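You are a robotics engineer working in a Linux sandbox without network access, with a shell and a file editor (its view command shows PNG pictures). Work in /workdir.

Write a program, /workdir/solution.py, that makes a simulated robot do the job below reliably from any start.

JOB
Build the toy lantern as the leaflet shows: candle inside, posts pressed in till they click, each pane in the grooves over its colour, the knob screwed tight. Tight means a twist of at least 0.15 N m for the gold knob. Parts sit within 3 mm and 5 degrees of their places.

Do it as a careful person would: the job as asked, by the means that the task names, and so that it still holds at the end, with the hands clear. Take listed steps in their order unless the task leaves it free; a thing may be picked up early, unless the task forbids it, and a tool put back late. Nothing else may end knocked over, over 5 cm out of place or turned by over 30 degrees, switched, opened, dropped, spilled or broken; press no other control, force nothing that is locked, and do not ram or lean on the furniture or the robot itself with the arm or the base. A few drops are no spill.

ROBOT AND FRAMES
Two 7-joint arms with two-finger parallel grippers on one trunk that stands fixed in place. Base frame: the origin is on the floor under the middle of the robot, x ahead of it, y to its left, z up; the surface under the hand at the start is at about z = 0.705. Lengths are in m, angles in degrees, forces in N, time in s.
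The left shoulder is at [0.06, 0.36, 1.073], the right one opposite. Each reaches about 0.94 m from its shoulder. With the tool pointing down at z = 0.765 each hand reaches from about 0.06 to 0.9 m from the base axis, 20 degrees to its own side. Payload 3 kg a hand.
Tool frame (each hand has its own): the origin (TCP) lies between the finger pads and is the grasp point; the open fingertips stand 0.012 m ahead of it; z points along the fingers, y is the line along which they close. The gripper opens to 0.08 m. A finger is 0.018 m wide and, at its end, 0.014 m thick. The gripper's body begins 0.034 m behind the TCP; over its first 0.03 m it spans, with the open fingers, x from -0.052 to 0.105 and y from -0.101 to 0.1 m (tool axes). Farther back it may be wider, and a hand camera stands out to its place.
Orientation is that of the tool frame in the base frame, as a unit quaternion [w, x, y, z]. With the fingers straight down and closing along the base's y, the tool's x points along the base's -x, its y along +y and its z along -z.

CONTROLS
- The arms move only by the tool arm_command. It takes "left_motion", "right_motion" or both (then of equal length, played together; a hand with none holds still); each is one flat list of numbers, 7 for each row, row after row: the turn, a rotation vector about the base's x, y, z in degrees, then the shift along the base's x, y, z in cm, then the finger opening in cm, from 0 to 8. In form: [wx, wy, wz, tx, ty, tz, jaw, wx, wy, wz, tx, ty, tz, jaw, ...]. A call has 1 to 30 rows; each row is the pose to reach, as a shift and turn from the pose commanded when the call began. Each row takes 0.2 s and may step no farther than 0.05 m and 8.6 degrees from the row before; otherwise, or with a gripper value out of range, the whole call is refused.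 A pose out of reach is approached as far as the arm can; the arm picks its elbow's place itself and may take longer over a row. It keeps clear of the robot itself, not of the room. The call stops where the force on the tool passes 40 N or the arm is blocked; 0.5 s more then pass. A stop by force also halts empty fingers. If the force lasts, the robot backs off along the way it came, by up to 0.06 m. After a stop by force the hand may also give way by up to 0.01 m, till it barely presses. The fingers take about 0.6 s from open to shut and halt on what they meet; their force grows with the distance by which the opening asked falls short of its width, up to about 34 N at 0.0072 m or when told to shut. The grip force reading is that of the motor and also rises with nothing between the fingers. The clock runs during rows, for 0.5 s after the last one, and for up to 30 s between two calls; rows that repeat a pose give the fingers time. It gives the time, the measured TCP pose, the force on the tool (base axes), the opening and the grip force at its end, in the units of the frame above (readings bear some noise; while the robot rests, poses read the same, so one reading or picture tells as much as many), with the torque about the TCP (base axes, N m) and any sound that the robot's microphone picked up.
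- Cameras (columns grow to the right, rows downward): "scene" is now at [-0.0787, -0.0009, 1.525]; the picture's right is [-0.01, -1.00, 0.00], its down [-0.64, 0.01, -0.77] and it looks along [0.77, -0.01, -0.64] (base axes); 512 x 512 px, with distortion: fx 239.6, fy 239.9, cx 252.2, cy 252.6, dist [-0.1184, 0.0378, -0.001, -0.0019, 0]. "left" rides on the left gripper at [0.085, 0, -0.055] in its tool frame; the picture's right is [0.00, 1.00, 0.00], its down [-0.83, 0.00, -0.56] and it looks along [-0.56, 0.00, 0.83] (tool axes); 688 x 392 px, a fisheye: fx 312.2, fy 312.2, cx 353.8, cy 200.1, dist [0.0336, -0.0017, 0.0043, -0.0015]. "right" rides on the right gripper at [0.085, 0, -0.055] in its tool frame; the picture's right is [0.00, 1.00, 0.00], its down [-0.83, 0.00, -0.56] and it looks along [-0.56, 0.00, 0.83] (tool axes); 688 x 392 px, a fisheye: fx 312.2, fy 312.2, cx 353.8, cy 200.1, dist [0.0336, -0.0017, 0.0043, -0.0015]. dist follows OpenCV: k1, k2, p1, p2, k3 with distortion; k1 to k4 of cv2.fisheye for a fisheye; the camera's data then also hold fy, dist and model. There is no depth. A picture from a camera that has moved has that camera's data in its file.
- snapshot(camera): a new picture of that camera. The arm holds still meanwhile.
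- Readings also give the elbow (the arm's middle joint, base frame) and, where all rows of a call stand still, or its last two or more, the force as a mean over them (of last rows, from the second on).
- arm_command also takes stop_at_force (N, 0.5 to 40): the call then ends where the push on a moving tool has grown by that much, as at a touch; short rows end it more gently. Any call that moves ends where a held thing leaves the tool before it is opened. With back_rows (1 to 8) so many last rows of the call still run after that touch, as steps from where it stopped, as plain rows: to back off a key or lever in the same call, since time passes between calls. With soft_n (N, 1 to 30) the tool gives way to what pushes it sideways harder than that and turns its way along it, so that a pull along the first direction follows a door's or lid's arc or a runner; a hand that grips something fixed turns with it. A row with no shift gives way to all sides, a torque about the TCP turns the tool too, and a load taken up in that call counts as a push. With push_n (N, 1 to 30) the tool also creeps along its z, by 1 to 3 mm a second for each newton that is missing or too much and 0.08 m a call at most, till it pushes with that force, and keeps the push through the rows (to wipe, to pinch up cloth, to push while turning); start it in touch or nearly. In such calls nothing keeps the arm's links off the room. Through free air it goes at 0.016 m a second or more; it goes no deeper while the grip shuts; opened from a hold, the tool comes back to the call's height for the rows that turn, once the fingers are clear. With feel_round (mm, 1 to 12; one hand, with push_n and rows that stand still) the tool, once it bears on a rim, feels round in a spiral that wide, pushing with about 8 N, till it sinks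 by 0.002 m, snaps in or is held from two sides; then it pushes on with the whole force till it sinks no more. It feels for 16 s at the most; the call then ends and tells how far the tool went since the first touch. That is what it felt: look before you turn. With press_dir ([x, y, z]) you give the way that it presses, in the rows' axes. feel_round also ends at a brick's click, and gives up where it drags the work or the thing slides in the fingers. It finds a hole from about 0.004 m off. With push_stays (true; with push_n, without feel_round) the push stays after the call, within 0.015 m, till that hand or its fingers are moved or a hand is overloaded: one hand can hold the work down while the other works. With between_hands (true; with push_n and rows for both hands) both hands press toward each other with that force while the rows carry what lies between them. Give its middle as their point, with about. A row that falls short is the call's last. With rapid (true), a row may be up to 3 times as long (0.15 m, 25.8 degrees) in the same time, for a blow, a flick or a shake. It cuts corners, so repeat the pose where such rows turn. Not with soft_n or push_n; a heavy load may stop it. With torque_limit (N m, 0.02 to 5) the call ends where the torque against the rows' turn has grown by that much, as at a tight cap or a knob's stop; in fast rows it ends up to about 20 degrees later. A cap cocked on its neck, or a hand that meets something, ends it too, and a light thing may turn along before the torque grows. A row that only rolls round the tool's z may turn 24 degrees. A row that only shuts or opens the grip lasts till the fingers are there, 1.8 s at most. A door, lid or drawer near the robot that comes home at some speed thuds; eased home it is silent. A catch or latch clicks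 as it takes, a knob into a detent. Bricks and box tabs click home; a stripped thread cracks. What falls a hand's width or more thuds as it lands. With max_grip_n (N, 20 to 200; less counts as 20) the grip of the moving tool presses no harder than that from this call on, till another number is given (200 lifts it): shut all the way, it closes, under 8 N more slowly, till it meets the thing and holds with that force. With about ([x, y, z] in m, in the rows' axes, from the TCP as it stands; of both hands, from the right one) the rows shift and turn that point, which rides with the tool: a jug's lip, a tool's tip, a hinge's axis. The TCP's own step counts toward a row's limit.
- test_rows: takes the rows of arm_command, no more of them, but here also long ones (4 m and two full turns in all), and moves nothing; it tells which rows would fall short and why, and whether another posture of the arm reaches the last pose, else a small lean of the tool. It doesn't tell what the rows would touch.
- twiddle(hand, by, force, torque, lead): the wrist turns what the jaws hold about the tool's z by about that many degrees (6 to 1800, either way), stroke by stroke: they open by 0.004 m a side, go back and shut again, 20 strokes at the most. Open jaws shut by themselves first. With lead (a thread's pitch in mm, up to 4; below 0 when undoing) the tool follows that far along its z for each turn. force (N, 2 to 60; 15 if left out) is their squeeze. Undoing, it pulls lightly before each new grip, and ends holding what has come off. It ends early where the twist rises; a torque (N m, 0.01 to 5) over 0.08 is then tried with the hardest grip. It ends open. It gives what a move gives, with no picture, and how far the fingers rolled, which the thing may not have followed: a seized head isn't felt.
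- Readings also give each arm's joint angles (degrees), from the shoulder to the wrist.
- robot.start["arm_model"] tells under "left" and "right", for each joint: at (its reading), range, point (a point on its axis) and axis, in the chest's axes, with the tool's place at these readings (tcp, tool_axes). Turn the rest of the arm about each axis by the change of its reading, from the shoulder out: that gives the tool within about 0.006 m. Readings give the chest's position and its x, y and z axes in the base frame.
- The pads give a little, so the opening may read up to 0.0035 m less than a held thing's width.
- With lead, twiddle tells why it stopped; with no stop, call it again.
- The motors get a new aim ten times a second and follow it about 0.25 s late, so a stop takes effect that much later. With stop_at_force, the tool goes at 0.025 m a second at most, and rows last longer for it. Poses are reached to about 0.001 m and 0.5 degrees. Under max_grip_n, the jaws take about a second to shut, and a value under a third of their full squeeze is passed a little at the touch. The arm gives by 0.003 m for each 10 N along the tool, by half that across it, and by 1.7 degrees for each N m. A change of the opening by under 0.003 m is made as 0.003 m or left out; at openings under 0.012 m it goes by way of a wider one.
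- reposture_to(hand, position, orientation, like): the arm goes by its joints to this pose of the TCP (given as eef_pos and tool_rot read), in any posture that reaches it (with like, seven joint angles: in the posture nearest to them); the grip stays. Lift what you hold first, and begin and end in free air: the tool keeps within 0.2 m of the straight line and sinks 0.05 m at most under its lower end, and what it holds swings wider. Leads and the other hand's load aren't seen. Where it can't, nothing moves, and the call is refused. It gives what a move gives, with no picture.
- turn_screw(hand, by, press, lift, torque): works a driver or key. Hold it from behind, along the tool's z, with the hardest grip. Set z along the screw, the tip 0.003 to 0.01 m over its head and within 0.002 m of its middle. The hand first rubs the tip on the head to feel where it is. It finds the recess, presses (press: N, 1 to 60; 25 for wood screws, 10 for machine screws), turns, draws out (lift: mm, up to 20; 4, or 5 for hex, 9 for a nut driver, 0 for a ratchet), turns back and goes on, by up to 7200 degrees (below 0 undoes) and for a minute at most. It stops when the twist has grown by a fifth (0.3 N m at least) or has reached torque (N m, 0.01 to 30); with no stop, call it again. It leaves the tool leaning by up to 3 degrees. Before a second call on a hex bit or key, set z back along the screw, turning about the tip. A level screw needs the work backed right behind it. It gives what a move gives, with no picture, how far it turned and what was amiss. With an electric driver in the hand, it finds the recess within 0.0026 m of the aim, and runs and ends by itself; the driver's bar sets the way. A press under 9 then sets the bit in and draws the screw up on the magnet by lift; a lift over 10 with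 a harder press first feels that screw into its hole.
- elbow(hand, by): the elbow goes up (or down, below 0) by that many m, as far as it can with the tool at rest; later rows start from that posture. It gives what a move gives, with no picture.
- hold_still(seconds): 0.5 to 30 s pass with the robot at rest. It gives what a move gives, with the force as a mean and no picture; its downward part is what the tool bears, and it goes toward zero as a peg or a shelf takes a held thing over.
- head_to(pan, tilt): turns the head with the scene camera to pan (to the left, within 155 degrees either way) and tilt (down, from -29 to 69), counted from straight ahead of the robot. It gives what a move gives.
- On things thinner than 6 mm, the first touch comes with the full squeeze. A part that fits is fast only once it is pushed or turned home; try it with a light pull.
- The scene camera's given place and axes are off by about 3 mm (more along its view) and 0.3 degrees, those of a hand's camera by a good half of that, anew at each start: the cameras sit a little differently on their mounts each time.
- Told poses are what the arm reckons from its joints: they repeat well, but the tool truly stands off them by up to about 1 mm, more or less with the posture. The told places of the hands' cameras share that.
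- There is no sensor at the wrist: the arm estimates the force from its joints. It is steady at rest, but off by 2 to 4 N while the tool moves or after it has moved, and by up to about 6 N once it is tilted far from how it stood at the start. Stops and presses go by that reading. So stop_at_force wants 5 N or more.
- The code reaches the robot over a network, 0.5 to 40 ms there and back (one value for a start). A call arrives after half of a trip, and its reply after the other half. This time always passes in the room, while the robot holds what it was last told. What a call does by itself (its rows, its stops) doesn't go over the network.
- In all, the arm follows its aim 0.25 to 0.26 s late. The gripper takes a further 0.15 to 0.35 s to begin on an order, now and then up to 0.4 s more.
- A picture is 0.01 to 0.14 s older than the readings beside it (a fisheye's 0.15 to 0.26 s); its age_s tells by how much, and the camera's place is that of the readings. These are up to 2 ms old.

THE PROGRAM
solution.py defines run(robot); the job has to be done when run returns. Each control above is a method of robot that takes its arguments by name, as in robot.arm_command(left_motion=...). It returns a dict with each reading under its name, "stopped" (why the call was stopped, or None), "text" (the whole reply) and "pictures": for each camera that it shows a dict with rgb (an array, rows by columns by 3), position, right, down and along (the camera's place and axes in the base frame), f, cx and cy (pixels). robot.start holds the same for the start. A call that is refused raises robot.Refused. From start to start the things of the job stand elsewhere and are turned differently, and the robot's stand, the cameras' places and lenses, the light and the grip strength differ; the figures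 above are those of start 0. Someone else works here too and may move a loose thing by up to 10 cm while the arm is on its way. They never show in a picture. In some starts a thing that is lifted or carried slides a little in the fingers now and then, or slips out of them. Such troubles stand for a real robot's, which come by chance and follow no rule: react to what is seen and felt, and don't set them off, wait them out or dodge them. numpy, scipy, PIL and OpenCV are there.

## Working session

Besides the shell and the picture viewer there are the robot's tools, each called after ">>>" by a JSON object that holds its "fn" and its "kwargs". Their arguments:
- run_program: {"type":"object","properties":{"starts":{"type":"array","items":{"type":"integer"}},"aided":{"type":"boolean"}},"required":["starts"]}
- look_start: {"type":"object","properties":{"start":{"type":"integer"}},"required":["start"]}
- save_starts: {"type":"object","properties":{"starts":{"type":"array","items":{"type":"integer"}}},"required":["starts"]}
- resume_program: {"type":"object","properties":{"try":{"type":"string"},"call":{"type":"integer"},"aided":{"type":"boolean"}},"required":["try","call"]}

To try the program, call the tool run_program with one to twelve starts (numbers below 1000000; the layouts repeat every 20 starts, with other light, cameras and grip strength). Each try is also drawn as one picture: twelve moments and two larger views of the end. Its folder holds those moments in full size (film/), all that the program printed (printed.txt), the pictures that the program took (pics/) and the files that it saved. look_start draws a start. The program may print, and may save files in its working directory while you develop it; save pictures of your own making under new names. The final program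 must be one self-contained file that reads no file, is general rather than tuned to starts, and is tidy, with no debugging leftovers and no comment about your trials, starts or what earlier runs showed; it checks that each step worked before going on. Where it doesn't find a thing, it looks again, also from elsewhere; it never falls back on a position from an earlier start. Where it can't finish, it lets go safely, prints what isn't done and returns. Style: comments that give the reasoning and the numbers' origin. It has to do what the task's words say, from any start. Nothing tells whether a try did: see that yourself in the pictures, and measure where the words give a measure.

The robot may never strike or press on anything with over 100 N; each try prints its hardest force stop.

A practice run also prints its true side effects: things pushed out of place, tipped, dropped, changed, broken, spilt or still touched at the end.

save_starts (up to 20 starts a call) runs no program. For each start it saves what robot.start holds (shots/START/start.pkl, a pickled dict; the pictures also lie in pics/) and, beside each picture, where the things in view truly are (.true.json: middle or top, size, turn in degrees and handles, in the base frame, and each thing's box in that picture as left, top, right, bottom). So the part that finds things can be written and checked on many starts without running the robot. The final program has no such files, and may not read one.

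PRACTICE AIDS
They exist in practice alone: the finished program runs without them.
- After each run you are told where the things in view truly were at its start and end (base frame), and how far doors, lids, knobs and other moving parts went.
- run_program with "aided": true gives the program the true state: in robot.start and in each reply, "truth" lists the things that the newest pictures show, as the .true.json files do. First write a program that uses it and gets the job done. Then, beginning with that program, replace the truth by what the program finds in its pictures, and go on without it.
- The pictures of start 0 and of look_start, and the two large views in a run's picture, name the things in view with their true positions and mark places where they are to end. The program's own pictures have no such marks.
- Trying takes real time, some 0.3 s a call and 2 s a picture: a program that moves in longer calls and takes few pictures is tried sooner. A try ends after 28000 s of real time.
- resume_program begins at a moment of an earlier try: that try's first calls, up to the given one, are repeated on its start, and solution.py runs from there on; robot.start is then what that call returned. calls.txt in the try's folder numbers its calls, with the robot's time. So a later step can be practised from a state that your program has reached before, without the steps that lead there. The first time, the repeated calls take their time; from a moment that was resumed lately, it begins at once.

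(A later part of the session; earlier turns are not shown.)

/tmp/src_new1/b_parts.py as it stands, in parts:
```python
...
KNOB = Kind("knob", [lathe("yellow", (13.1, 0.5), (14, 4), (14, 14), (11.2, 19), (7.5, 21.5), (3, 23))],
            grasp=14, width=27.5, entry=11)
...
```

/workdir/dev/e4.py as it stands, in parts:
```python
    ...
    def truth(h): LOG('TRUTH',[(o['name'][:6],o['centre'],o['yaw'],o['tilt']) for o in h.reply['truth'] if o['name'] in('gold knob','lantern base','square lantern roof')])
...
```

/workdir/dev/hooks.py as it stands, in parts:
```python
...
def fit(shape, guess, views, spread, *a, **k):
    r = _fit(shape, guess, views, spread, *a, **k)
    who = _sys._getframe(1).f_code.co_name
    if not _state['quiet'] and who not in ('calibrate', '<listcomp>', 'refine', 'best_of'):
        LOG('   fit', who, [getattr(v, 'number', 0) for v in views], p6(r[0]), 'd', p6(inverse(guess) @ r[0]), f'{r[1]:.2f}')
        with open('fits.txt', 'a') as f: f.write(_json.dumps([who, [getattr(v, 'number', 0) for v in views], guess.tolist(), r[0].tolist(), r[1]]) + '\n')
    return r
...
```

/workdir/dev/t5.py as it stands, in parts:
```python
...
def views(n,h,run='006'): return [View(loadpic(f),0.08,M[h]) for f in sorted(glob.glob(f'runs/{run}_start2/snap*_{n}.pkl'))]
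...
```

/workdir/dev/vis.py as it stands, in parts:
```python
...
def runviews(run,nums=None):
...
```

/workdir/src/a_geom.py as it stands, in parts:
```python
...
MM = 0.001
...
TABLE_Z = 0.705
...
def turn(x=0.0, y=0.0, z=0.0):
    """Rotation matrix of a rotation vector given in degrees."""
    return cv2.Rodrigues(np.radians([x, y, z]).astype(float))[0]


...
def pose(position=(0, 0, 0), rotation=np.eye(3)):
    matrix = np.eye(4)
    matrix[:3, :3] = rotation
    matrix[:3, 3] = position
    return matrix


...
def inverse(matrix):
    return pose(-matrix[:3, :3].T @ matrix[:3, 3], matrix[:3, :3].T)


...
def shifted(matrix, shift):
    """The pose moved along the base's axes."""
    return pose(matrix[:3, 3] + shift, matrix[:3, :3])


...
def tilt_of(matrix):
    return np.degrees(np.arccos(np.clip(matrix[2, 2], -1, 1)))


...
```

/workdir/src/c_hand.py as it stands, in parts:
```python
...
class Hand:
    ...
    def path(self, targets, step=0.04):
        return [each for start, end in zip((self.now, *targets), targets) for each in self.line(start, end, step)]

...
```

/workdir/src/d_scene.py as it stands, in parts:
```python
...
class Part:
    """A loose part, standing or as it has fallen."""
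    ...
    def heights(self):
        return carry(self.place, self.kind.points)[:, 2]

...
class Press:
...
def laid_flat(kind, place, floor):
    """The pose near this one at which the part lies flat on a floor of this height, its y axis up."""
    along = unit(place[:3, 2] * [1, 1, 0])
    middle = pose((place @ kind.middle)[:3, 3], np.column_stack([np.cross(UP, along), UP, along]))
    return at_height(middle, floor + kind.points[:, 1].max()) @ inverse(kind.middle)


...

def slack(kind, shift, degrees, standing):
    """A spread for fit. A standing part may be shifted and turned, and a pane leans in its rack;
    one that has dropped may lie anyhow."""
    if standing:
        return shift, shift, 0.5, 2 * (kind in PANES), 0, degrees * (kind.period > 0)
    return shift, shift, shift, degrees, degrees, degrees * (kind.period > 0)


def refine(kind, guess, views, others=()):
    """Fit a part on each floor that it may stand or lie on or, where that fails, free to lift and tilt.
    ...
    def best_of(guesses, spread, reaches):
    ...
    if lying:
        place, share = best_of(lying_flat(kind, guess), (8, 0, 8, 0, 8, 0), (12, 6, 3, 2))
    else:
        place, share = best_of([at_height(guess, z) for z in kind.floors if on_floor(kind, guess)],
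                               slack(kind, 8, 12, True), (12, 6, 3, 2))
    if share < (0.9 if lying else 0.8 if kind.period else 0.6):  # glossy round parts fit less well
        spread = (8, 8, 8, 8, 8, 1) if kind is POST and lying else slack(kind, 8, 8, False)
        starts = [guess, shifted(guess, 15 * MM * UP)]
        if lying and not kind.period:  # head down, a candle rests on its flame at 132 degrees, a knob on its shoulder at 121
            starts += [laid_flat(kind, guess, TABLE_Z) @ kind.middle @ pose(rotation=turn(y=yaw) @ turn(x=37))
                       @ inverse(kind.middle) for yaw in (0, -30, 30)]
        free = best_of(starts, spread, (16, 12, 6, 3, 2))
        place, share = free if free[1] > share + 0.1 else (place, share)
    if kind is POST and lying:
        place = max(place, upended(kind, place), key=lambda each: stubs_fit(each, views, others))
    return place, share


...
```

View /workdir/runs/072_start647/film.png

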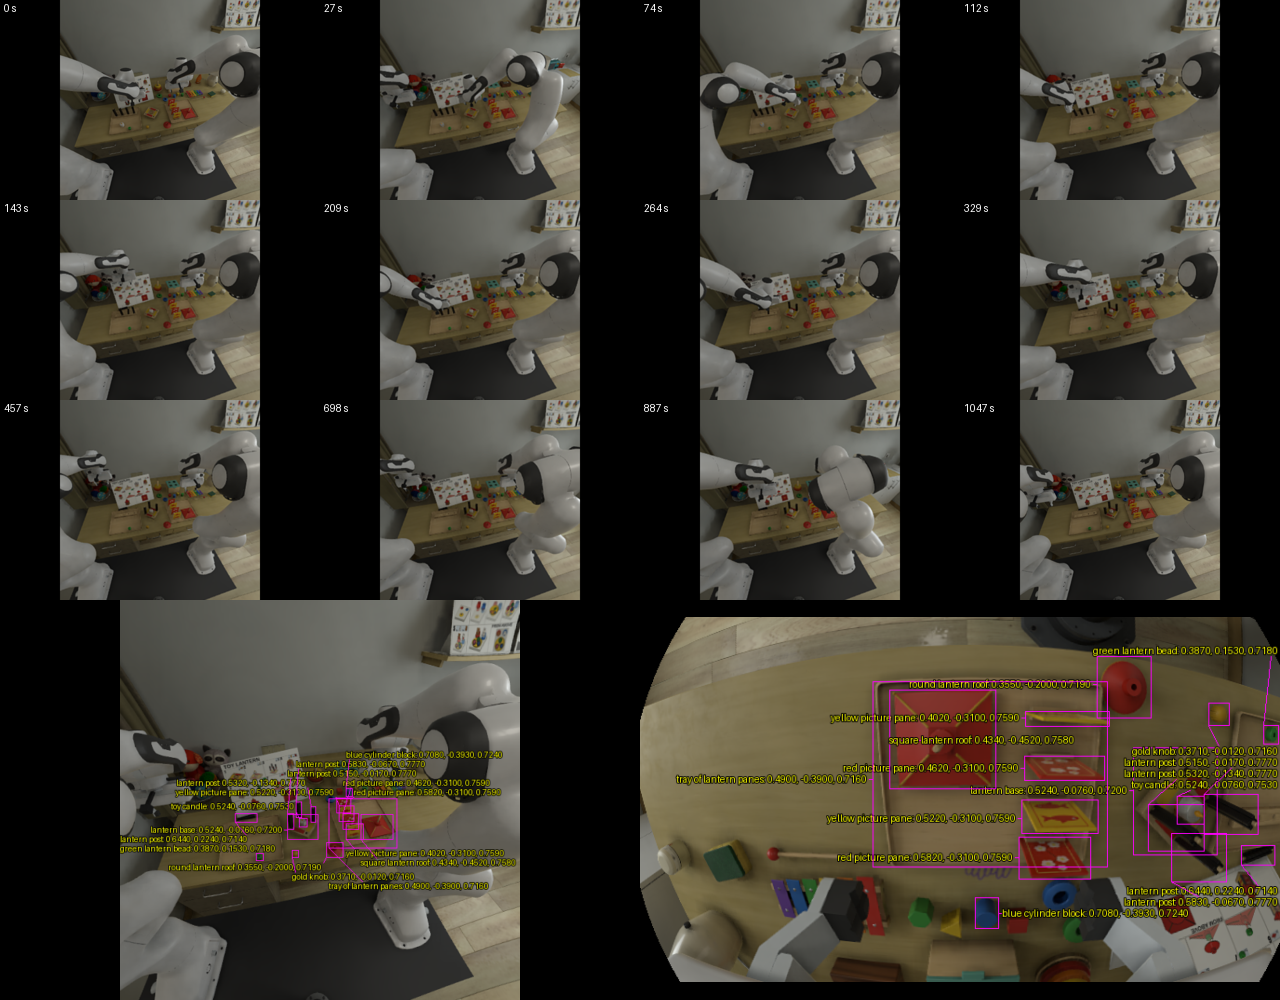

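```bash
cd /workdir; for s in 646 645; do echo "== $s"; awk '/DROP red pane/{f=1} f' runs/072_start$s/log.txt | grep -v "^    c" | grep -v "fit \|find_lantern\|> find_parts\|> survey\|study\|> aim\|> trace\|< trace\|> inspect\|> let_go\|> press_home\|> enter\|> lift\|> grip" | sed -E 's/square roof.*trays/…/' | cut -c1-230 | head -60; done; python3 - <<'EOF'
import json
for s in (640,644,645,646):
    L=open(f'/workdir/runs/072_start{s}/truth.txt').read().strip().split('\n')
    last={}
    for l in L[-60:]:
        c,t=json.loads(l)
        for o in t:
            if 'pane' in o[0] and 'tray' not in o[0] or 'knob' in o[0]: last[(o[0],tuple(round(x,2) for x in o[1]))]=o
    print(s,*last.values(),sep='\n   ')
EOF
```

```text
== 646
DROP red pane at row 8 of 4
< inspect  
< find_parts True red pane[561.1 -161.6 709.7 -0.0 0.7 90.3] red pane[587.9 -93.1 723.1 19.5 0.1 87.2]FALLEN yellow pane[501.6 -161.5 709.5 -0.0 0.1 90.2] yellow pane[622.1 -182.2 710.0 -0.0 -0.4 89.5] … 2
   refine red pane [52, 53, 54] [587.8 -91.9 722.0 17.0 -0.2 87.4] d [0.7 -1.4 -0.0 -0.5 0.2 -2.4] 0.92
> fetch red pane 
> sight right red pane
   refine red pane [55] [562.1 -160.8 709.9 -0.0 -0.2 89.2] d [0.8 -1.0 0.2 -0.9 0.0 -1.1] 0.98
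   refine red pane [55, 56] [562.1 -160.7 709.5 -0.0 -0.2 89.3] d [0.1 -0.1 -0.4 0.0 0.0 0.2] 0.98
< sight True 
< grip True 
< enter True 
< press_home True 
< inspect -0.5 
> build_in yellow pane 
> fetch yellow pane 
> sight right yellow pane
   refine yellow pane [60] [621.9 -181.0 710.0 -0.0 -0.3 89.1] d [1.1 0.2 0.0 0.1 -0.0 -0.4] 1.00
   refine yellow pane [60, 61] [621.8 -180.9 709.6 0.0 -0.1 89.1] d [0.1 0.1 -0.4 0.2 0.0 0.0] 0.93
< sight True 
< grip True 
DROP yellow pane at row 1 of 4
< find_parts True red pane[685.9 -97.1 722.6 -7.3 -177.0 87.6]FALLEN yellow pane[502.6 -161.4 709.5 0.0 -0.0 90.1] yellow pane[564.7 -293.3 739.5 -14.5 5.2 157.5]FALLEN … 2
   refine red pane [70, 71, 72] [685.9 -96.3 721.2 -7.5 -177.4 87.6] d [0.3 1.6 0.1 0.1 0.1 2.2] 0.90
   refine yellow pane [73, 74, 75] [564.8 -291.8 739.0 -15.6 4.6 157.5] d [0.5 -0.1 1.5 0.8 -0.3 -1.0] 1.00
> fetch yellow pane 
> sight right yellow pane
   refine yellow pane [76] [503.0 -160.3 709.6 -0.0 -0.4 89.5] d [1.1 -0.4 0.1 -0.4 0.0 -0.6] 0.98
   refine yellow pane [76, 77] [502.5 -160.5 709.9 0.0 -0.2 89.4] d [-0.2 0.5 0.3 0.2 -0.0 -0.1] 0.94
< sight True 
< grip True 
< enter False 
> holds_fast right 
< holds_fast False 
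> put_back right
> fetch yellow pane 
> sight right yellow pane
   refine yellow pane [80] [503.6 -159.2 709.7 -0.0 -4.6 89.3] d [1.4 -1.1 -0.2 -4.4 0.0 -0.1] 0.99
   refine yellow pane [80, 81] [503.6 -159.0 709.4 -0.0 -4.5 89.4] d [0.2 0.0 -0.3 0.1 0.0 0.1] 0.99
< sight True 
< grip True 
< enter True 
< press_home True 
< inspect -0.1 
> build_in red pane 
> fetch red pane 
> drag_clear red pane 
> sight right red pane
< sight True 
< find_parts True red pane[576.2 -96.2 721.0 15.5 -1.0 89.6]FALLEN yellow pane[565.3 -292.9 739.1 -14.5 5.2 157.7]FALLEN … 2
   refine red pane [93, 94, 95] [575.9 -95.4 720.3 15.2 -1.3 89.8] d [0.6 -0.9 -0.3 -0.3 0.2 -0.3] 0.91
   refine yellow pane [96, 97, 98] [565.6 -292.0 738.8 -15.1 4.7 157.7] d [0.1 -0.1 1.0 0.3 -0.2 -0.6] 0.97
> drag_clear red pane 
> sight right red pane
< sight True 
< find_parts True red pane[572.6 -96.5 722.2 17.3 -0.5 91.5]FALLEN yellow pane[565.8 -293.0 739.8 -13.5 7.2 157.3]FALLEN … 2
   refine red pane [107, 108, 109] [573.2 -95.4 720.5 14.4 -1.0 91.6] d [0.5 -1.9 0.6 -0.4 0.1 -2.9] 0.91
   refine yellow pane [110, 111, 112] [565.8 -292.1 738.2 -14.9 5.0 157.7] d [0.3 -1.3 1.2 0.5 -0.3 -2.6] 0.98
> drag_clear red pane 
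> sight right red pane
< sight True 
== 645
DROP red pane at row 5 of 4
< find_parts True red pane[510.3 -310.1 709.3 -0.0 2.0 90.0] red pane[610.1 -288.0 721.1 -0.3 -28.6 90.6]FALLEN yellow pane[450.7 -310.4 710.0 0.0 1.5 89.9] yellow pane[571.6 -310.4 709.8 0.0 -4.7 90.1] … 2
   refine red pane [102, 103, 104] [618.8 -286.6 709.9 1.4 -30.8 92.8] d [1.4 -2.3 -14.0 -2.2 -1.6 1.7] 0.85
> fetch red pane 
> sight right red pane
   refine red pane [105] [510.6 -309.3 709.7 -0.0 1.5 89.6] d [0.8 -0.2 0.4 -0.5 0.0 -0.4] 0.96
   refine red pane [105, 106] [510.2 -309.5 709.5 0.0 1.8 89.6] d [-0.2 0.4 -0.2 0.3 -0.0 -0.1] 0.97
< sight True 
< grip True 
< enter True 
< press_home True 
< inspect 0.0 
> build_in yellow pane 
> fetch yellow pane 
> sight right yellow pane
   refine yellow pane [110] [450.5 -309.2 709.6 0.0 1.5 89.6] d [1.2 0.2 -0.4 0.1 -0.0 -0.3] 0.99
   refine yellow pane [110, 111] [450.2 -309.2 709.3 0.0 1.8 89.8] d [-0.0 0.3 -0.4 0.3 0.0 0.2] 0.98
< sight True 
< grip True 
DROP yellow pane at row 1 of 4
< find_parts True red pane[619.2 -284.7 713.7 3.5 -32.8 92.0]FALLEN yellow pane[571.2 -310.5 710.0 -0.0 -4.4 90.0] yellow pane[454.9 -358.7 716.5 158.1 -36.7 167.9]FALLEN … 2
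   refine red pane [120, 121, 122] [618.7 -286.8 709.4 1.2 -30.8 92.5] d [-2.3 2.7 -3.2 2.1 1.9 1.8] 0.84
   refine yellow pane [123, 124, 125] [454.9 -358.6 715.5 159.7 -40.3 166.3] d [0.2 0.8 -0.4 -1.3 -0.1 -6.4] 0.99
> fetch yellow pane 
> drag_clear yellow pane 
> sight right yellow pane
< sight True 
   RAISE right [ 0.1218 -0.166   1.328 ]
   RAISE left [0.1311 0.144  1.3081]
< find_parts True red pane[618.6 -285.7 713.6 2.8 -32.3 -87.8]FALLEN yellow pane[571.4 -310.3 709.5 -0.0 -4.6 89.9] yellow pane[433.3 -446.6 737.3 -13.3 -6.1 169.5]FALLEN … 2
   refine red pane [134, 135, 136] [619.1 -286.6 709.8 1.4 -30.9 -87.6] d [1.1 -1.6 -3.4 -1.4 -1.2 1.0] 0.91
   refine yellow pane [137, 138, 139] [433.7 -445.6 738.3 -14.3 -5.3 169.4] d [-0.3 1.2 0.8 1.2 -0.0 0.5] 0.98
> drag_clear yellow pane 
> sight right yellow pane
< sight True 
< find_parts True red pane[618.9 -285.6 712.4 2.5 -31.6 -86.5]FALLEN yellow pane[571.2 -310.3 710.1 -0.0 -4.4 89.9] yellow pane[452.1 -345.7 719.2 -9.9 -2.5 -9.4]FALLEN … 2
   refine red pane [148, 149, 150] [619.0 -286.6 709.9 1.3 -30.9 -87.6] d [1.1 -1.3 -2.1 -0.7 -1.0 -0.6] 0.90
   refine yellow pane [151, 152, 153] [453.0 -346.2 715.5 -13.9 -4.6 -9.2] d [0.7 -3.8 -0.2 -3.6 -0.5 2.7] 0.97
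> drag_clear yellow pane 
> sight right yellow pane
< sight True 
< find_parts True red pane[618.7 -286.2 709.9 1.8 -30.9 91.7]FALLEN yellow pane[435.1 -440.8 735.7 -11.6 -6.4 170.9]FALLEN yellow pane[571.2 -310.3 709.8 -0.0 -4.6 90.0] … 2
   refine red pane [162, 163, 164] [619.1 -286.7 710.0 1.3 -30.9 92.6] d [-0.5 -0.4 -0.1 0.1 0.4 1.3] 0.86
   refine yellow pane [165, 166, 167] [435.0 -440.1 737.5 -13.9 -4.7 170.8] d [-0.0 1.9 0.4 2.6 0.2 1.3] 0.98
> drag_clear yellow pane 
> sight right yellow pane
< sight True 
< find_parts True red pane[619.1 -285.3 713.8 3.1 -32.8 92.1]FALLEN yellow pane[571.2 -310.4 709.7 -0.0 -4.4 90.0] yellow pane[435.0 -441.4 734.3 -11.2 -4.3 170.7]FALLEN … 2
   refine red pane [176, 177, 178] [618.9 -286.8 709.7 1.4 -30.9 92.5] d [-1.6 2.4 -3.2 2.0 1.5 1.4] 0.80
   refine yellow pane [179, 180, 181] [435.0 -440.1 736.9 -13.8 -4.7 170.8] d [-0.1 2.8 0.8 2.5 -0.1 -0.8] 0.98
> drag_clear yellow pane 
> sight right yellow pane
< sight True 
   RAISE right [ 0.0191 -0.1381  1.3089]
   RAISE left [0.0209 0.125  1.297 ]
< find_parts True red pane[619.1 -286.2 711.1 1.9 -31.0 -87.1]FALLEN yellow pane[571.0 -310.2 710.2 -0.0 -4.4 89.9] yellow pane[452.3 -345.7 719.0 -11.3 -2.7 -9.4]FALLEN … 2
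   refine red pane [190, 191, 192] [619.2 -286.6 709.7 1.3 -31.0 -87.4] d [0.4 -0.7 -1.2 -0.1 -0.5 -0.0] 0.88
   refine yellow pane [193, 194, 195] [453.0 -346.3 715.6 -14.1 -4.6 -9.2] d [0.4 -3.4 -0.2 -2.5 -0.3 2.2] 0.98
> drag_clear yellow pane 
> sight right yellow pane
640
   ['red picture pane', [0.662, 0.04, 0.772], -164.0, 29]
   ['yellow picture pane', [0.665, 0.01, 0.778], -170.0, 0]
   ['yellow picture pane', [0.503, -0.254, 0.729], 147.0, 78]
   ['red picture pane', [0.7, 0.058, 0.778], -80.0, 0]
   ['gold knob', [0.508, 0.363, 0.721], 74.0, 0]
644
   ['red picture pane', [0.701, -0.022, 0.778], -79.0, 0]
   ['yellow picture pane', [0.652, 0.012, 0.778], 12.0, 0]
   ['yellow picture pane', [0.668, -0.071, 0.778], -169.0, 0]
   ['red picture pane', [0.619, -0.039, 0.778], 101.0, 180]
   ['gold knob', [0.761, 0.066, 0.719], -165.0, 90]
645
   ['red picture pane', [0.578, -0.284, 0.756], -90.0, 22]
   ['yellow picture pane', [0.562, -0.307, 0.759], -89.0, 4]
   ['yellow picture pane', [0.594, -0.094, 0.778], 143.0, 180]
   ['red picture pane', [0.535, -0.101, 0.778], -128.0, 0]
   ['gold knob', [0.386, 0.133, 0.716], -147.0, 0]
   ['red picture pane', [0.57, -0.284, 0.758], -89.0, 10]
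646
   ['red picture pane', [0.593, -0.091, 0.721], -87.0, 90]
   ['yellow picture pane', [0.583, -0.247, 0.726], -22.0, 74]
   ['yellow picture pane', [0.657, 0.054, 0.778], 155.0, 0]
   ['red picture pane', [0.601, 0.033, 0.778], -115.0, 0]
   ['gold knob', [0.595, 0.398, 0.721], -124.0, 0]
```

```bash
cd /workdir; awk '/DROP knob/{f=1} f' runs/072_start644/log.txt | awk '/> survey/{s=1} /< find_parts/{s=0} /> study/{s=1} /< study/{s=0} !s || /refine/' | grep -v "fit " | sed -E 's/ G .* E / E /' | cut -c1-215 | head -95
```

```text
DROP knob at row 7 of 6
    c685 t1032 r [659.1 -29.6 974.3 0.3 0.1 24.5] F 0.0 1.3 -1.3 Tz -0.15 w 35.1  ['heard: thud'] T[144, 87, 256] tilt 121 E 129 J -3 36 40 92 -25 62 18
    c686 t1033 r [660.3 -29.4 974.4 0.3 0.1 24.6] F 1.2 1.7 -0.5 Tz -0.08 w 0.0    E 129 J -3 36 40 91 -25 62 18
    c687 t1034 r [660.3 -29.4 974.4 0.3 0.1 24.5] F 1.2 1.8 -0.6 Tz -0.08 w 45.2    E 129 J -3 36 40 91 -25 62 18
> trace right knob 
> inspect right knob 
    c690 t1037 r [658.8 -27.6 980.6 0.2 -0.4 75.3] F 0.9 3.4 0.8 Tz -0.24 w 45.2    E 129 J -9 39 49 91 -32 64 -28
    c693 t1041 r [659.3 -28.3 979.3 -0.0 -0.3 164.9] F -0.4 2.1 -0.9 Tz -0.04 w 45.2    E 126 J -17 47 62 90 -43 70 -112
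< inspect  
< find_parts True knob[489.6 -9.1 710.1 0.0 0.0 0.0] trays 2
> fetch knob 
> sight right knob
    c721 t1080 r [489.4 -8.9 971.0 0.1 -0.1 59.7] F 1.6 0.7 1.1 Tz -0.16 w 46.1    E 136 J -22 17 63 123 -20 50 -6
   refine knob [151] [491.4 -8.0 705.0 0.0 0.0 0.0] d [1.7 1.0 -5.1 0.0 0.0 0.0] 0.93
    c724 t1081 r [491.6 -7.3 970.9 0.0 -0.1 25.0] F 0.4 1.6 0.0 Tz -0.14 w 46.1    E 137 J -15 15 56 123 -16 50 26
    c725 t1085 r [491.1 -8.2 893.0 0.0 0.0 25.1] F 0.2 3.5 0.9 Tz 0.01 w 46.1    E 134 J -9 25 49 125 -28 42 33
    c726 t1089 r [491.4 -7.6 813.7 0.0 0.0 25.1] F 0.7 1.3 1.2 Tz -0.02 w 46.1    E 130 J -1 34 39 123 -38 35 40
    c727 t1092 r [491.7 -8.3 755.2 0.0 -0.1 25.1] F 1.4 2.1 0.9 Tz -0.07 w 46.1    E 126 J 3 42 33 120 -45 31 44
   refine knob [151, 152] [490.7 -9.1 710.3 0.0 0.0 0.0] d [-0.6 -1.0 5.3 0.0 0.0 0.0] 0.60
< sight False 
< find_parts True knob[489.6 -9.0 710.2 0.0 0.0 0.0] trays 2
> sight right knob
    c754 t1127 r [489.8 -8.1 971.2 0.2 -0.1 60.1] F -1.3 3.5 0.3 Tz -0.09 w 46.1    E 136 J -21 17 63 123 -20 50 -7
   refine knob [161] [490.9 -7.8 705.0 0.0 0.0 0.0] d [1.3 1.2 -5.1 0.0 0.0 0.0] 0.93
    c757 t1129 r [490.6 -7.4 971.6 -0.0 0.1 24.7] F 0.4 2.2 0.3 Tz -0.17 w 46.1    E 137 J -15 15 56 123 -16 50 26
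    c758 t1133 r [490.7 -7.6 892.1 -0.0 0.1 25.0] F 0.6 0.5 1.5 Tz -0.12 w 46.1    E 134 J -9 25 48 125 -28 42 34
    c759 t1136 r [491.2 -8.1 814.5 -0.1 0.1 24.8] F 1.0 1.1 0.7 Tz -0.04 w 46.1    E 130 J -1 34 38 123 -37 35 40
    c760 t1140 r [490.4 -7.6 755.3 -0.0 0.1 24.8] F 2.1 3.3 -0.4 Tz 0.01 w 46.1    E 126 J 4 42 32 120 -44 31 44
   refine knob [161, 162] [490.7 -9.0 710.3 0.0 0.0 0.0] d [-0.2 -1.2 5.3 0.0 0.0 0.0] 0.65
< sight True 
> grip right knob
    c762 t1141 r [490.7 -7.8 750.4 -0.1 -0.0 25.5] F 0.8 3.2 1.8 Tz 0.1 w 46.1    E 126 J 4 42 32 120 -45 30 44
    c763 t1143 r [490.9 -9.2 723.8 -0.1 0.1 25.0] F 0.7 2.1 0.6 Tz -0.05 w 46.1    E 124 J 6 45 29 118 -47 28 46
    c764 t1145 r [490.9 -9.2 723.8 -0.1 0.1 25.0] F 0.7 2.1 0.5 Tz -0.04 w 29.0    E 124 J 6 45 29 118 -47 28 46
< grip True 
> lift right 
    c765 t1146 r [490.4 -9.8 747.6 -0.1 0.1 25.0] F 0.6 0.0 -1.3 Tz -0.23 w 29.0   T[-1, -1, 5] tilt 121 E 126 J 4 42 31 120 -45 30 44
> aim right 
    c767 t1150 r [562.8 -17.4 975.6 0.4 0.1 93.9] F -1.2 1.1 -0.8 Tz -0.12 w 29.0   T[-2, -1, 6] tilt 120 E 132 J -21 31 62 110 -32 58 -39
    c768 t1153 r [658.3 -28.9 974.4 -0.1 -0.5 -171.9] F 0.4 2.1 -1.5 Tz -0.01 w 29.0   T[-2, -1, 4] tilt 121 E 124 J -20 51 67 90 -49 72 -133
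    c771 t1155 r [659.4 -27.5 969.0 0.5 0.0 -172.4] F 0.5 2.1 0.2 Tz 0.06 w 29.0   T[-2, -2, 5] tilt 120 E 124 J -20 52 67 89 -49 72 -133
> enter right 
    c773 t1157 r [660.3 -27.7 945.0 -0.2 -0.5 -172.9] F -0.3 1.5 2.8 Tz 0.04 w 29.0 row 7 (right hand): TOUCH  T[-2, -2, 5] tilt 121 E 124 J -18 53 64 90 -51 70 -131
< enter False 
> holds_fast right 
    c774 t1158 r [660.3 -27.7 945.0 -0.2 -0.5 -172.9] F -0.4 1.1 5.2 Tz 0.03 w 29.0   T[-2, -2, 5] tilt 121 E 124 J -18 53 64 90 -51 70 -131
    c775 t1159 r [660.8 -27.7 945.1 0.2 -0.4 147.3] F 2.3 3.2 5.9 Tz -0.13 w 29.0   T[-2, -2, 5] tilt 121 E 125 J -16 48 58 91 -44 66 -94
    c776 t1160 r [660.4 -27.6 946.7 0.0 -0.3 147.3] F 1.9 2.4 0.2 Tz -0.19 w 29.0   T[-3, -1, 5] tilt 121 E 125 J -16 48 59 91 -44 66 -94
    c777 t1161 r [660.9 -27.7 951.4 0.0 -0.3 147.3] F 0.9 1.9 -1.7 Tz -0.2 w 29.0   T[-2, -1, 5] tilt 121 E 125 J -16 48 59 90 -44 67 -95
< holds_fast False 
> aim right 
> put_back right
    c780 t1165 r [532.5 -15.4 974.0 -0.4 -0.1 55.5] F 0.6 0.9 0.5 Tz -0.15 w 29.0   T[-1, -1, 5] tilt 121 E 135 J -17 22 56 116 -23 54 -4
    c781 t1168 r [489.2 -11.2 774.2 -0.3 0.2 25.1] F -1.1 1.3 1.8 Tz -0.06 w 29.0   T[-1, -1, 5] tilt 121 E 128 J 3 38 33 122 -41 32 42
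    c782 t1171 r [489.6 -11.8 723.7 0.2 0.2 25.0] F 1.1 0.5 2.2 Tz 0.15 w 29.0 row 11 (right hand): TOUCH  T[-1, -1, 5] tilt 121 E 125 J 6 45 28 119 -46 27 45
> let_go right
    c783 t1172 r [489.6 -11.8 723.7 0.2 0.2 25.0] F 1.1 0.4 2.3 Tz 0.13 w 33.9    E 125 J 6 45 28 119 -46 27 45
    c784 t1173 r [489.6 -11.8 723.7 0.2 0.2 25.0] F 1.2 0.5 2.3 Tz 0.14 w 46.1    E 125 J 6 45 28 119 -46 27 45
    c785 t1175 r [489.6 -11.5 754.5 0.2 0.2 25.0] F -1.3 2.1 -0.6 Tz -0.18 w 46.1    E 127 J 4 41 31 121 -43 30 43
> fetch knob 
> sight left knob
    c787 t1180 r [461.1 -419.1 1020.4 -0.1 15.2 -0.0] F -0.7 2.6 1.7 Tz 0.0 w 46.1    E 140 J -40 -14 31 138 5 70 -13
    c789 t1183 l [491.6 -9.1 969.9 -0.1 0.2 -60.0] F 0.0 -3.3 0.8 Tz -0.03 w 45.8    E 132 J -70 -34 104 119 40 59 -46
   refine knob [166] [488.1 -14.1 705.0 0.0 0.0 0.0] d [-2.6 -5.1 -5.3 0.0 0.0 0.0] 0.97
    c792 t1185 l [489.3 -14.4 970.3 0.1 -0.4 -24.8] F 1.9 0.0 -0.2 Tz -0.03 w 45.8    E 130 J -67 -41 100 118 46 62 -14
    c793 t1189 l [488.6 -14.4 891.7 0.1 -0.4 -25.1] F 2.1 -1.1 1.7 Tz -0.01 w 45.8    E 127 J -74 -45 111 120 53 55 -18
    c794 t1192 l [488.5 -14.2 814.6 0.2 0.1 -25.2] F 0.0 1.3 3.0 Tz -0.06 w 45.8    E 124 J -81 -51 121 118 61 50 -22
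    c795 t1196 l [488.1 -13.5 754.3 -0.3 0.2 -24.7] F -0.2 -0.3 1.1 Tz 0.07 w 45.8    E 121 J -85 -57 127 115 68 46 -25
   refine knob [166, 167] [486.9 -13.8 709.8 0.0 0.0 0.0] d [-1.2 0.3 4.8 0.0 0.0 0.0] 0.62
< sight True 
> grip left knob
    c797 t1197 l [488.2 -14.5 749.4 0.1 0.1 -25.2] F -0.9 0.0 2.3 Tz -0.03 w 45.8    E 120 J -86 -57 128 115 68 46 -25
    c798 t1199 l [486.9 -13.8 723.9 -0.2 -0.2 -24.8] F 0.0 1.2 2.0 Tz -0.09 w 45.8    E 118 J -87 -60 130 114 70 44 -26
    c799 t1201 l [486.3 -13.9 724.1 -0.2 -0.2 -24.8] F 0.5 0.1 0.7 Tz -0.16 w 29.3    E 119 J -87 -60 130 114 71 44 -26
< grip True 
> lift left 
    c800 t1202 l [486.0 -13.9 748.0 -0.2 -0.2 -24.8] F 0.9 0.0 -0.2 Tz -0.22 w 29.3   T[-4, 1, 5] tilt 123 E 120 J -85 -57 128 115 68 46 -25
> aim left 
    c802 t1206 l [658.3 -30.2 974.6 0.3 -0.2 32.0] F -0.3 -2.4 0.6 Tz -0.03 w 29.3   T[-4, 1, 6] tilt 123 E 121 J -102 -59 110 80 55 79 39
    c805 t1208 l [657.0 -28.4 967.8 -0.2 -0.2 32.6] F 0.2 -0.6 2.2 Tz -0.18 w 29.3   T[-4, 1, 5] tilt 123 E 121 J -102 -60 110 81 56 78 39
> enter left 
    c807 t1210 l [655.5 -29.3 944.9 0.4 -0.1 32.6] F 1.1 -1.5 2.6 Tz 0.04 w 29.3 row 8 (left hand): TOUCH  T[-5, 1, 5] tilt 123 E 120 J -102 -61 111 82 57 76 39
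< enter False 
> holds_fast left 
    c808 t1211 l [655.7 -28.4 944.8 -0.3 -0.2 32.3] F -0.1 1.1 4.7 Tz 0.08 w 29.3   T[-5, 1, 5] tilt 123 E 120 J -102 -61 111 82 57 76 38
    c809 t1212 l [656.0 -27.6 944.8 -0.3 -0.4 -7.5] F 2.1 1.8 10.0 Tz -0.01 w 29.3   T[-5, 1, 5] tilt 123 E 121 J -103 -58 115 83 53 73 0
    c810 t1213 l [654.7 -27.9 948.9 -0.2 -0.2 -7.6] F 2.3 -2.5 1.9 Tz -0.06 w 29.3   T[-4, 0, 5] tilt 123 E 122 J -103 -57 115 83 53 74 0
    c811 t1214 l [656.2 -28.5 950.9 -0.2 -0.2 -7.6] F -0.1 0.1 1.0 Tz -0.06 w 29.3   T[-5, 1, 5] tilt 123 E 122 J -103 -57 115 82 53 74 0
< holds_fast False 
> aim left 
    c814 t1218 l [660.1 -28.6 973.4 -0.6 0.0 -92.5] F 1.0 1.4 0.2 Tz -0.02 w 29.3   T[-4, 1, 5] tilt 122 E 124 J -108 -50 124 81 43 72 -81
    c815 t1220 l [662.4 -28.4 973.7 -0.1 0.1 -162.8] F 0.4 -0.1 0.1 Tz 0.04 w 29.3   T[-5, 0, 6] tilt 123 E 126 J -114 -45 134 81 33 69 -147
    c818 t1222 l [661.6 -29.4 970.1 -0.2 0.1 -163.0] F 0.3 -1.5 1.0 Tz 0.07 w 29.3   T[-4, 0, 5] tilt 123 E 126 J -114 -45 134 81 34 68 -147
> enter left 
    c820 t1225 l [662.3 -29.3 944.7 -0.3 -0.1 -162.5] F -1.1 0.4 6.5 Tz 0.04 w 29.0   T[-5, 0, 5] tilt 122 E 125 J -115 -46 136 82 34 65 -147
```

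```bash
cd /workdir; cat dev/vis.py | head -70; cat dev/t64.py; grep -h "refine knob \[[0-9]*, [0-9]*\]" runs/05[78]*/log.txt runs/046*/log.txt runs/044*/log.txt runs/071*/log.txt runs/069*/log.txt | awk '{print $NF}' | sort | uniq -c | tr '\n' ' '; sed -n '/^KNOB/,/^$/p' src/b_parts.py
```

```text
import sys,glob,pickle,json,os
import numpy as np, cv2
from PIL import Image
G={}
src=''.join(open(f).read() for f in sorted(glob.glob('/workdir/src/*.py')))
exec(compile(src,'src_all','exec'),globals())
def loadpic(f):
    if f.endswith('.pkl'): return list(pickle.load(open(f,'rb'))['pictures'].values())[0]
    p=json.load(open(f[:-4]+'.json')); p['rgb']=np.array(Image.open(f).convert('RGB')); return p
def overlay(view,things,scale=2,crop=True,gain=130,hand=False,pad=25,edges=False,size=None):
    im=np.clip(view.rgb**0.8*gain,0,255).astype(np.uint8)
    P=[]
    for shape,place in things+([([p for p,_ in view.hand[1:]],view.tool)] if hand else []):
        for pc in shape:
            pts,px,n=outline(view,pc,place,2.0)
            hid=view.hidden(carry(place,pts),[(o,place) for o in shape if o is not pc],pc.colour) if pc.colour!='hand' else np.zeros(len(px),bool)
            P.append((px,hid))
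    allp=np.concatenate([p for p,h in P])
    x0,y0,x1,y1=0,0,im.shape[1],im.shape[0]
    if crop:
        x0,y0=np.maximum(allp.min(0)-pad,0).astype(int); x1,y1=np.minimum(allp.max(0)+pad,[x1,y1]).astype(int)
    if size: scale=size/max(x1-x0,y1-y0)
    im=cv2.resize(im[y0:y1,x0:x1],None,fx=scale,fy=scale,interpolation=cv2.INTER_CUBIC)
    for px,hid in P:
        for p,h in zip(px,hid):
            q=((p-[x0,y0]+.5)*scale-.5)
            if abs(q).max()<5000: cv2.circle(im,(int(q[0]*16),int(q[1]*16)),14 if not h else 6,(0,255,255) if not h else (0,0,255),-1,cv2.LINE_AA,4)
    return im[::-1,::-1]
def save(f,ims,cols=2):
    h=max(i.shape[0] for i in ims); w=max(i.shape[1] for i in ims)
    o=np.zeros((h*((len(ims)+cols-1)//cols),w*cols,3),np.uint8)
    for n,i in enumerate(ims): o[h*(n//cols):h*(n//cols)+i.shape[0],w*(n%cols):w*(n%cols)+i.shape[1]]=i
    Image.fromarray(o).save(f)
def p6(T): return np.round(np.r_[T[:3,3]*1000,turn_of(T[:3,:3]@turn(z=-yaw_of(T)))[:2],yaw_of(T)],2)
np.set_printoptions(suppress=True,linewidth=200)
def runviews(run,nums=None):
    d=glob.glob(f'/workdir/runs/{run}*')[0] if not os.path.isdir(run) else run
    fs=[f for f in sorted(glob.glob(d+'/pics/*.png'),key=lambda f:int(os.path.basename(f).split('_')[0])) if not os.path.basename(f).startswith('000')]
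    out={}
    for l,f in zip(open(d+'/views.txt'),fs):
        n,h,w,m=json.loads(l)[:4]
        if nums is None or n in nums: out[n]=View(loadpic(f),w,np.array(m))
    return out
import sys
sys.argv=[sys.argv[0]]+sys.argv[1:]
src=open('/workdir/dev/t51.py').read().split("if __name__")[0]; exec(src)
def setup(run):
    d='/workdir/runs/'+run; views,cs=cases(d); f=f'/tmp/{run}.pkl'
    M={v[1]:v[3] for v in views}
    fv=list(runviews(d,range(1,9)).values()); [v.set_mount(np.array(M[views[i][1]])) for i,v in enumerate(fv)]
    st0=pickle.loads(base64.b64decode([l.split() for l in open(d+'/states.txt')][0][2]))
    for ns,T,st in cs:
        sc=Scene(); sc.first_views=fv; sc.first_parts=[Part(KN[n],p) for n,p in st0['loose']]; sc.base=st['base']
        sc.trays={k: placed((PANE_TRAY, POST_TRAY)[k], v) for k, v in st['trays'].items()}
        for i in (range(st['built']) if isinstance(st['built'],int) else st['built']): sc.add(*STEPS[i])
        sc.loose=[Part(KN[n],p) for n,p in st['loose']]
        yield d,ns,T,sc
def centre(kind,p): return carry(p,(kind.points.min(0)+kind.points.max(0))/2)
if __name__=='__main__':
  kind=KN[sys.argv[1]]; verbose=os.environ.get('V')
  for run in sys.argv[2:]:
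    for n,(d,ns,T,sc) in enumerate(setup(run)):
        o=[o for o in T if o[0]==TN[kind.name]]
        if not o or o[-1][3]<10 or n>=int(os.environ.get('N',4)): continue
        o=o[-1]; V=list(runviews(d,ns).values()); t0=time.time()
        if verbose:
            G=sc.fallen_guesses(kind,V,[]); others=sum(sc.trays.values(),[])
            for i,g in enumerate(G):
                if np.linalg.norm(centre(kind,g)-o[1])<.03:
                    (p,sh),=confirm(kind,[g],V,others)
                    print('  guess',i,np.round(centre(kind,g)*1e3),np.round(g[:3,2],2),'->',np.round(centre(kind,p)*1e3),np.round(p[:3,2],2),round(sh,2),len(showing(V,kind.shape,g)))
        P=sc.find_kind(kind,V)
        print(run,ns[0],'truth',o[1],o[3],[(np.round(centre(kind,p.place)*1e3),round(tilt_of(p.place))) for p in P],f'{time.time()-t0:.0f}s',flush=True)
      1 0.25       1 0.27       1 0.54       1 0.56       1 0.65       1 0.67       1 0.69       1 0.70       1 0.71       2 0.75       1 0.76       4 0.77       2 0.78       3 0.79       5 0.80       4 0.81       5 0.82       4 0.83       3 0.84       4 0.85       5 0.86       4 0.87       2 0.88       1 0.89       4 0.90       2 0.91       2 0.92       3 0.93       2 0.95       1 0.96 KNOB = Kind("knob", [lathe("yellow", (13.1, 0.5), (14, 4), (14, 14), (11.2, 19), (7.5, 21.5), (3, 23))],
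            grasp=14, width=27.5, entry=11)
PANES = RED_PANE.twins = YELLOW_PANE.twins = (RED_PANE, YELLOW_PANE)
```

```bash
cd /workdir; cat > dev/t68.py <<'EOF'
# upright vs toppled hypotheses for the knob in sight's two views
exec(open('/workdir/dev/vis.py').read())
import re,time
from multiprocessing import Pool
def one(job):
    d,ns,P=job
    V=list(runviews(d,ns).values())
    guess=pose(np.array(P)*MM); t0=time.time()
    up,s0=refine(KNOB,guess,V)
    _,sl=fit(KNOB.shape,up,V[-1:],slack(KNOB,.7,1,True),(3,2))
    res=[]
    for yaw in range(0,360,45):
        g=laid_flat(KNOB,guess@pose(rotation=turn(z=yaw)@turn(x=90)),TABLE_Z)
        g=shifted(g,((guess@KNOB.middle)-(g@KNOB.middle))[:3,3]*[1,1,0])@KNOB.middle@pose(rotation=turn(x=25))@inverse(KNOB.middle)
        res.append(fit(KNOB.shape,g,V,slack(KNOB,8,8,False),(12,6,3,2)))
    p,s=max(res,key=lambda e:e[1])
    return f'{os.path.basename(d)} {ns} up {s0:.2f} last {sl:.2f} z {up[2,3]*1e3:.0f} | toppled {s:.2f} tilt {tilt_of(p):.0f} low {Part(KNOB,p).heights().min()*1e3:.0f} {time.time()-t0:.1f}s'
jobs=[]
for d in sorted(glob.glob('/workdir/runs/072_start644')+glob.glob('/workdir/runs/04[46]_*')+glob.glob('/workdir/runs/05[78]_*')+glob.glob('/workdir/runs/0[67][19]_*')):
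    for l in open(d+'/log.txt'):
        if m:=re.match(r'   refine knob \[(\d+), (\d+)\] \[(\S+) (\S+) (\S+) 0.0 0.0',l):
            jobs.append((d,[int(m[1]),int(m[2])],[float(m[i]) for i in (3,4,5)]))
with Pool(4) as p:
    for r in p.imap(one,jobs): print(r,flush=True)
EOF
nproc; timeout 560 python3 dev/t68.py > /tmp/t68.txt; sort -k5 -n /tmp/t68.txt | head -24; awk '{d=$12-$5; if (d>0.0) print}' /tmp/t68.txt; wc -l /tmp/t68.txt
```

```text
2
069_start630 [106, 107] up 0.25 last 0.00 z 705 | toppled 0.25 tilt 118 low 698 0.4s
044_start529 [75, 76] up 0.27 last 0.00 z 705 | toppled 0.26 tilt 117 low 698 0.4s
044_start524 [138, 139] up 0.58 last 0.70 z 711 | toppled 0.78 tilt 117 low 707 0.4s
072_start644 [151, 152] up 0.61 last 0.48 z 710 | toppled 0.85 tilt 122 low 705 0.4s
072_start644 [161, 162] up 0.62 last 0.59 z 710 | toppled 0.91 tilt 123 low 706 0.3s
072_start644 [166, 167] up 0.62 last 0.49 z 710 | toppled 0.75 tilt 113 low 703 0.2s
072_start644 [201, 202] up 0.63 last 0.64 z 705 | toppled 0.91 tilt 114 low 704 0.2s
058_start577 [85, 86] up 0.64 last 0.56 z 710 | toppled 0.70 tilt 106 low 707 0.4s
069_start628 [87, 88] up 0.64 last 0.56 z 705 | toppled 0.64 tilt 110 low 701 0.3s
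046_start537 [99, 100] up 0.66 last 0.57 z 710 | toppled 0.66 tilt 107 low 706 0.3s
046_start539 [86, 87] up 0.69 last 0.61 z 711 | toppled 0.72 tilt 75 low 705 0.4s
044_start524 [118, 119] up 0.70 last 0.68 z 712 | toppled 0.90 tilt 116 low 706 0.4s
061_start588 [142, 143] up 0.70 last 0.63 z 705 | toppled 0.69 tilt 109 low 701 0.3s
046_start536 [86, 87] up 0.71 last 0.81 z 705 | toppled 0.69 tilt 112 low 701 0.4s
057_start568 [76, 77] up 0.71 last 0.62 z 705 | toppled 0.67 tilt 109 low 701 0.3s
058_start577 [95, 96] up 0.71 last 0.63 z 710 | toppled 0.71 tilt 107 low 705 0.3s
044_start528 [75, 76] up 0.72 last 0.67 z 705 | toppled 0.63 tilt 110 low 701 0.3s
069_start631 [86, 87] up 0.72 last 0.78 z 709 | toppled 0.71 tilt 111 low 702 0.4s
046_start539 [85, 86] up 0.73 last 0.68 z 711 | toppled 0.69 tilt 118 low 706 0.3s
058_start572 [78, 79] up 0.73 last 0.72 z 710 | toppled 0.80 tilt 99 low 705 0.4s
044_start527 [76, 77] up 0.74 last 0.68 z 705 | toppled 0.70 tilt 113 low 701 0.3s
046_start531 [75, 76] up 0.75 last 0.72 z 706 | toppled 0.72 tilt 106 low 702 0.3s
069_start628 [97, 98] up 0.75 last 0.86 z 711 | toppled 0.80 tilt 111 low 707 0.3s
046_start536 [87, 88] up 0.77 last 0.83 z 706 | toppled 0.81 tilt 93 low 702 0.4s
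044_start524 [118, 119] up 0.70 last 0.68 z 712 | toppled 0.90 tilt 116 low 706 0.4s
044_start524 [138, 139] up 0.58 last 0.70 z 711 | toppled 0.78 tilt 117 low 707 0.4s
046_start536 [87, 88] up 0.77 last 0.83 z 706 | toppled 0.81 tilt 93 low 702 0.4s
046_start539 [86, 87] up 0.69 last 0.61 z 711 | toppled 0.72 tilt 75 low 705 0.4s
058_start572 [78, 79] up 0.73 last 0.72 z 710 | toppled 0.80 tilt 99 low 705 0.4s
058_start577 [85, 86] up 0.64 last 0.56 z 710 | toppled 0.70 tilt 106 low 707 0.4s
069_start616 [88, 89] up 0.82 last 0.81 z 705 | toppled 0.87 tilt 112 low 701 0.4s
069_start628 [97, 98] up 0.75 last 0.86 z 711 | toppled 0.80 tilt 111 low 707 0.3s
071_start633 [107, 108] up 0.81 last 0.83 z 705 | toppled 0.84 tilt 112 low 701 0.4s
072_start644 [151, 152] up 0.61 last 0.48 z 710 | toppled 0.85 tilt 122 low 705 0.4s
072_start644 [161, 162] up 0.62 last 0.59 z 710 | toppled 0.91 tilt 123 low 706 0.3s
072_start644 [166, 167] up 0.62 last 0.49 z 710 | toppled 0.75 tilt 113 low 703 0.2s
072_start644 [201, 202] up 0.63 last 0.64 z 705 | toppled 0.91 tilt 114 low 704 0.2s
86 /tmp/t68.txt
```

```bash
cd /workdir; python3 - <<'EOF'
p='src/d_scene.py'; s=open(p).read()
old=s[s.index("        if lying and not kind.period:  # head down"):s.index("        free = best_of(starts, spread")]
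new='''        if lying and not kind.period:
            starts += head_down(kind, guess, (0, -30, 30))
'''
s=s.replace(old,new)
s=s.replace('''def slack(kind, shift, degrees, standing):''','''def head_down(kind, place, yaws):
    """Poses near this lying one, turned by these angles, at which a round part rests head down: a candle
    on its flame, 132 degrees from upright, and a knob on its shoulder, at 121."""
    return [laid_flat(kind, place, TABLE_Z) @ kind.middle @ pose(rotation=turn(y=yaw) @ turn(x=37)) @ inverse(kind.middle)
            for yaw in yaws]


def slack(kind, shift, degrees, standing):''')
open(p,'w').write(s)
EOF
cat > dev/t69.py <<'EOF'
exec(open('/workdir/dev/t68.py').read().split('def one')[0])
def one(job):
    d,ns,P=job
    V=list(runviews(d,ns).values())
    guess=pose(np.array(P)*MM); t0=time.time()
    up,s0=refine(KNOB,guess,V)
    lying=up@KNOB.middle@pose(rotation=turn(x=90))@inverse(KNOB.middle)
    p,s=max((fit(KNOB.shape,g,V,slack(KNOB,8,8,False)) for g in head_down(KNOB,lying,range(0,360,30))),key=lambda e:e[1])
    T=[json.loads(l) for l in open(d+'/truth.txt')]; call=[json.loads(l) for l in open(d+'/views.txt')][ns[1]-1][4]
    tr=[o for c,t in T if c<=call+4 for o in t if o[0]=='gold knob'][-1]
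    return f'{os.path.basename(d)} {ns} gain {s-s0:.2f} up {s0:.2f} toppled {s:.2f} tilt {tilt_of(p):.0f} mid {np.round((p@KNOB.middle)[:3,3]*1e3,1)} axis {np.round(p[:3,2],2)} truth {tr[1:]} {time.time()-t0:.1f}s'
exec('jobs=[]'+open('/workdir/dev/t68.py').read().split('jobs=[]')[1])
EOF
grep -n "^def fit" -A8 src/a_geom.py; timeout 560 python3 dev/t69.py > /tmp/t69.txt; sort -k5 -n -r /tmp/t69.txt | head -16
```

```text
318:def fit(shape, guess, views, spread, reaches=(12, 6, 3, 2), others=()):
319-    """Refine a pose on the pictures' edges. Returns it with the share of the outline that fits.
320-
321-    spread: how far the guess may be off along (mm) and about (degrees) the part's own axes."""
322-    spread = np.array(spread, float) * [MM, MM, MM, 1, 1, 1]
323-    x = np.zeros(6)
324-    for reach in reaches:
325-        every = [match_edges(view, shape, guess @ nudge(x), reach, others) for view in views]
326-        edges = [each[each[:, 7] > 0] for each in every]
072_start644 [161, 162] gain 0.31 up 0.62 toppled 0.93 tilt 126 mid [492.4  -9.7 718.8] axis [ 0.8  -0.16 -0.58] truth [[0.492, -0.01, 0.743], 78.0, 121] 0.3s
072_start644 [201, 202] gain 0.28 up 0.63 toppled 0.91 tilt 115 mid [760.9  66.9 717.4] axis [ 0.07  0.9  -0.42] truth [[0.761, 0.066, 0.719], -165.0, 90] 0.3s
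072_start644 [151, 152] gain 0.28 up 0.61 toppled 0.89 tilt 124 mid [492.5  -9.7 718.5] axis [ 0.81 -0.17 -0.56] truth [[0.492, -0.009, 0.719], 78.0, 121] 0.4s
044_start524 [138, 139] gain 0.23 up 0.58 toppled 0.82 tilt 118 mid [ 741.6 -296.6  720.1] axis [-0.86 -0.2  -0.46] truth [[0.742, -0.297, 0.742], 34.0, 121] 0.6s
044_start524 [118, 119] gain 0.22 up 0.70 toppled 0.92 tilt 117 mid [ 739.8 -291.8  719.6] axis [-0.8  -0.39 -0.45] truth [[0.74, -0.29, 0.719], 0.0, 121] 0.6s
072_start644 [166, 167] gain 0.11 up 0.62 toppled 0.73 tilt 130 mid [489.8 -13.7 716.7] axis [ 0.76 -0.08 -0.65] truth [[0.49, -0.015, 0.743], 78.0, 123] 0.4s
058_start572 [78, 79] gain 0.08 up 0.73 toppled 0.80 tilt 100 mid [523.8 231.1 719.3] axis [-0.99  0.02 -0.17] truth [[0.528, 0.231, 0.745], -101.0, 0] 0.4s
046_start536 [87, 88] gain 0.05 up 0.77 toppled 0.83 tilt 96 mid [333.9  69.9 715.5] axis [-0.88  0.46 -0.11] truth [[0.339, 0.071, 0.741], -163.0, 0] 0.5s
046_start539 [86, 87] gain 0.04 up 0.69 toppled 0.73 tilt 125 mid [534.3 176.2 714.9] axis [ 0.56  0.6  -0.57] truth [[0.528, 0.175, 0.746], 91.0, 0] 0.5s
069_start616 [88, 89] gain 0.03 up 0.82 toppled 0.85 tilt 114 mid [340.   70.5 714.7] axis [ 0.8  -0.44 -0.41] truth [[0.339, 0.071, 0.74], -163.0, 0] 0.5s
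069_start609 [97, 98] gain 0.03 up 0.83 toppled 0.87 tilt 97 mid [397.2 262.2 719.7] axis [-0.95  0.29 -0.13] truth [[0.4, 0.262, 0.746], 133.0, 0] 0.6s
058_start577 [85, 86] gain 0.03 up 0.64 toppled 0.67 tilt 131 mid [432.  307.9 718.6] axis [ 0.56 -0.5  -0.66] truth [[0.431, 0.309, 0.721], -167.0, 0] 0.4s
044_start527 [76, 77] gain 0.02 up 0.74 toppled 0.76 tilt 118 mid [373.9 -12.8 713.2] axis [ 0.71 -0.52 -0.47] truth [[0.371, -0.012, 0.741], -50.0, 0] 0.5s
046_start536 [86, 87] gain 0.01 up 0.71 toppled 0.72 tilt 115 mid [341.   67.8 712.8] axis [ 0.89 -0.14 -0.42] truth [[0.339, 0.071, 0.716], -163.0, 0] 0.5s
071_start633 [117, 118] gain 0.00 up 0.77 toppled 0.77 tilt 99 mid [616.3 268.3 719. ] axis [-0.9   0.41 -0.16] truth [[0.619, 0.268, 0.746], -21.0, 0] 0.4s
069_start630 [106, 107] gain 0.00 up 0.25 toppled 0.25 tilt 129 mid [486.3 313.9 711.6] axis [ 0.66 -0.41 -0.63] truth [[0.493, 0.26, 0.721], -80.0, 0] 0.5s
```

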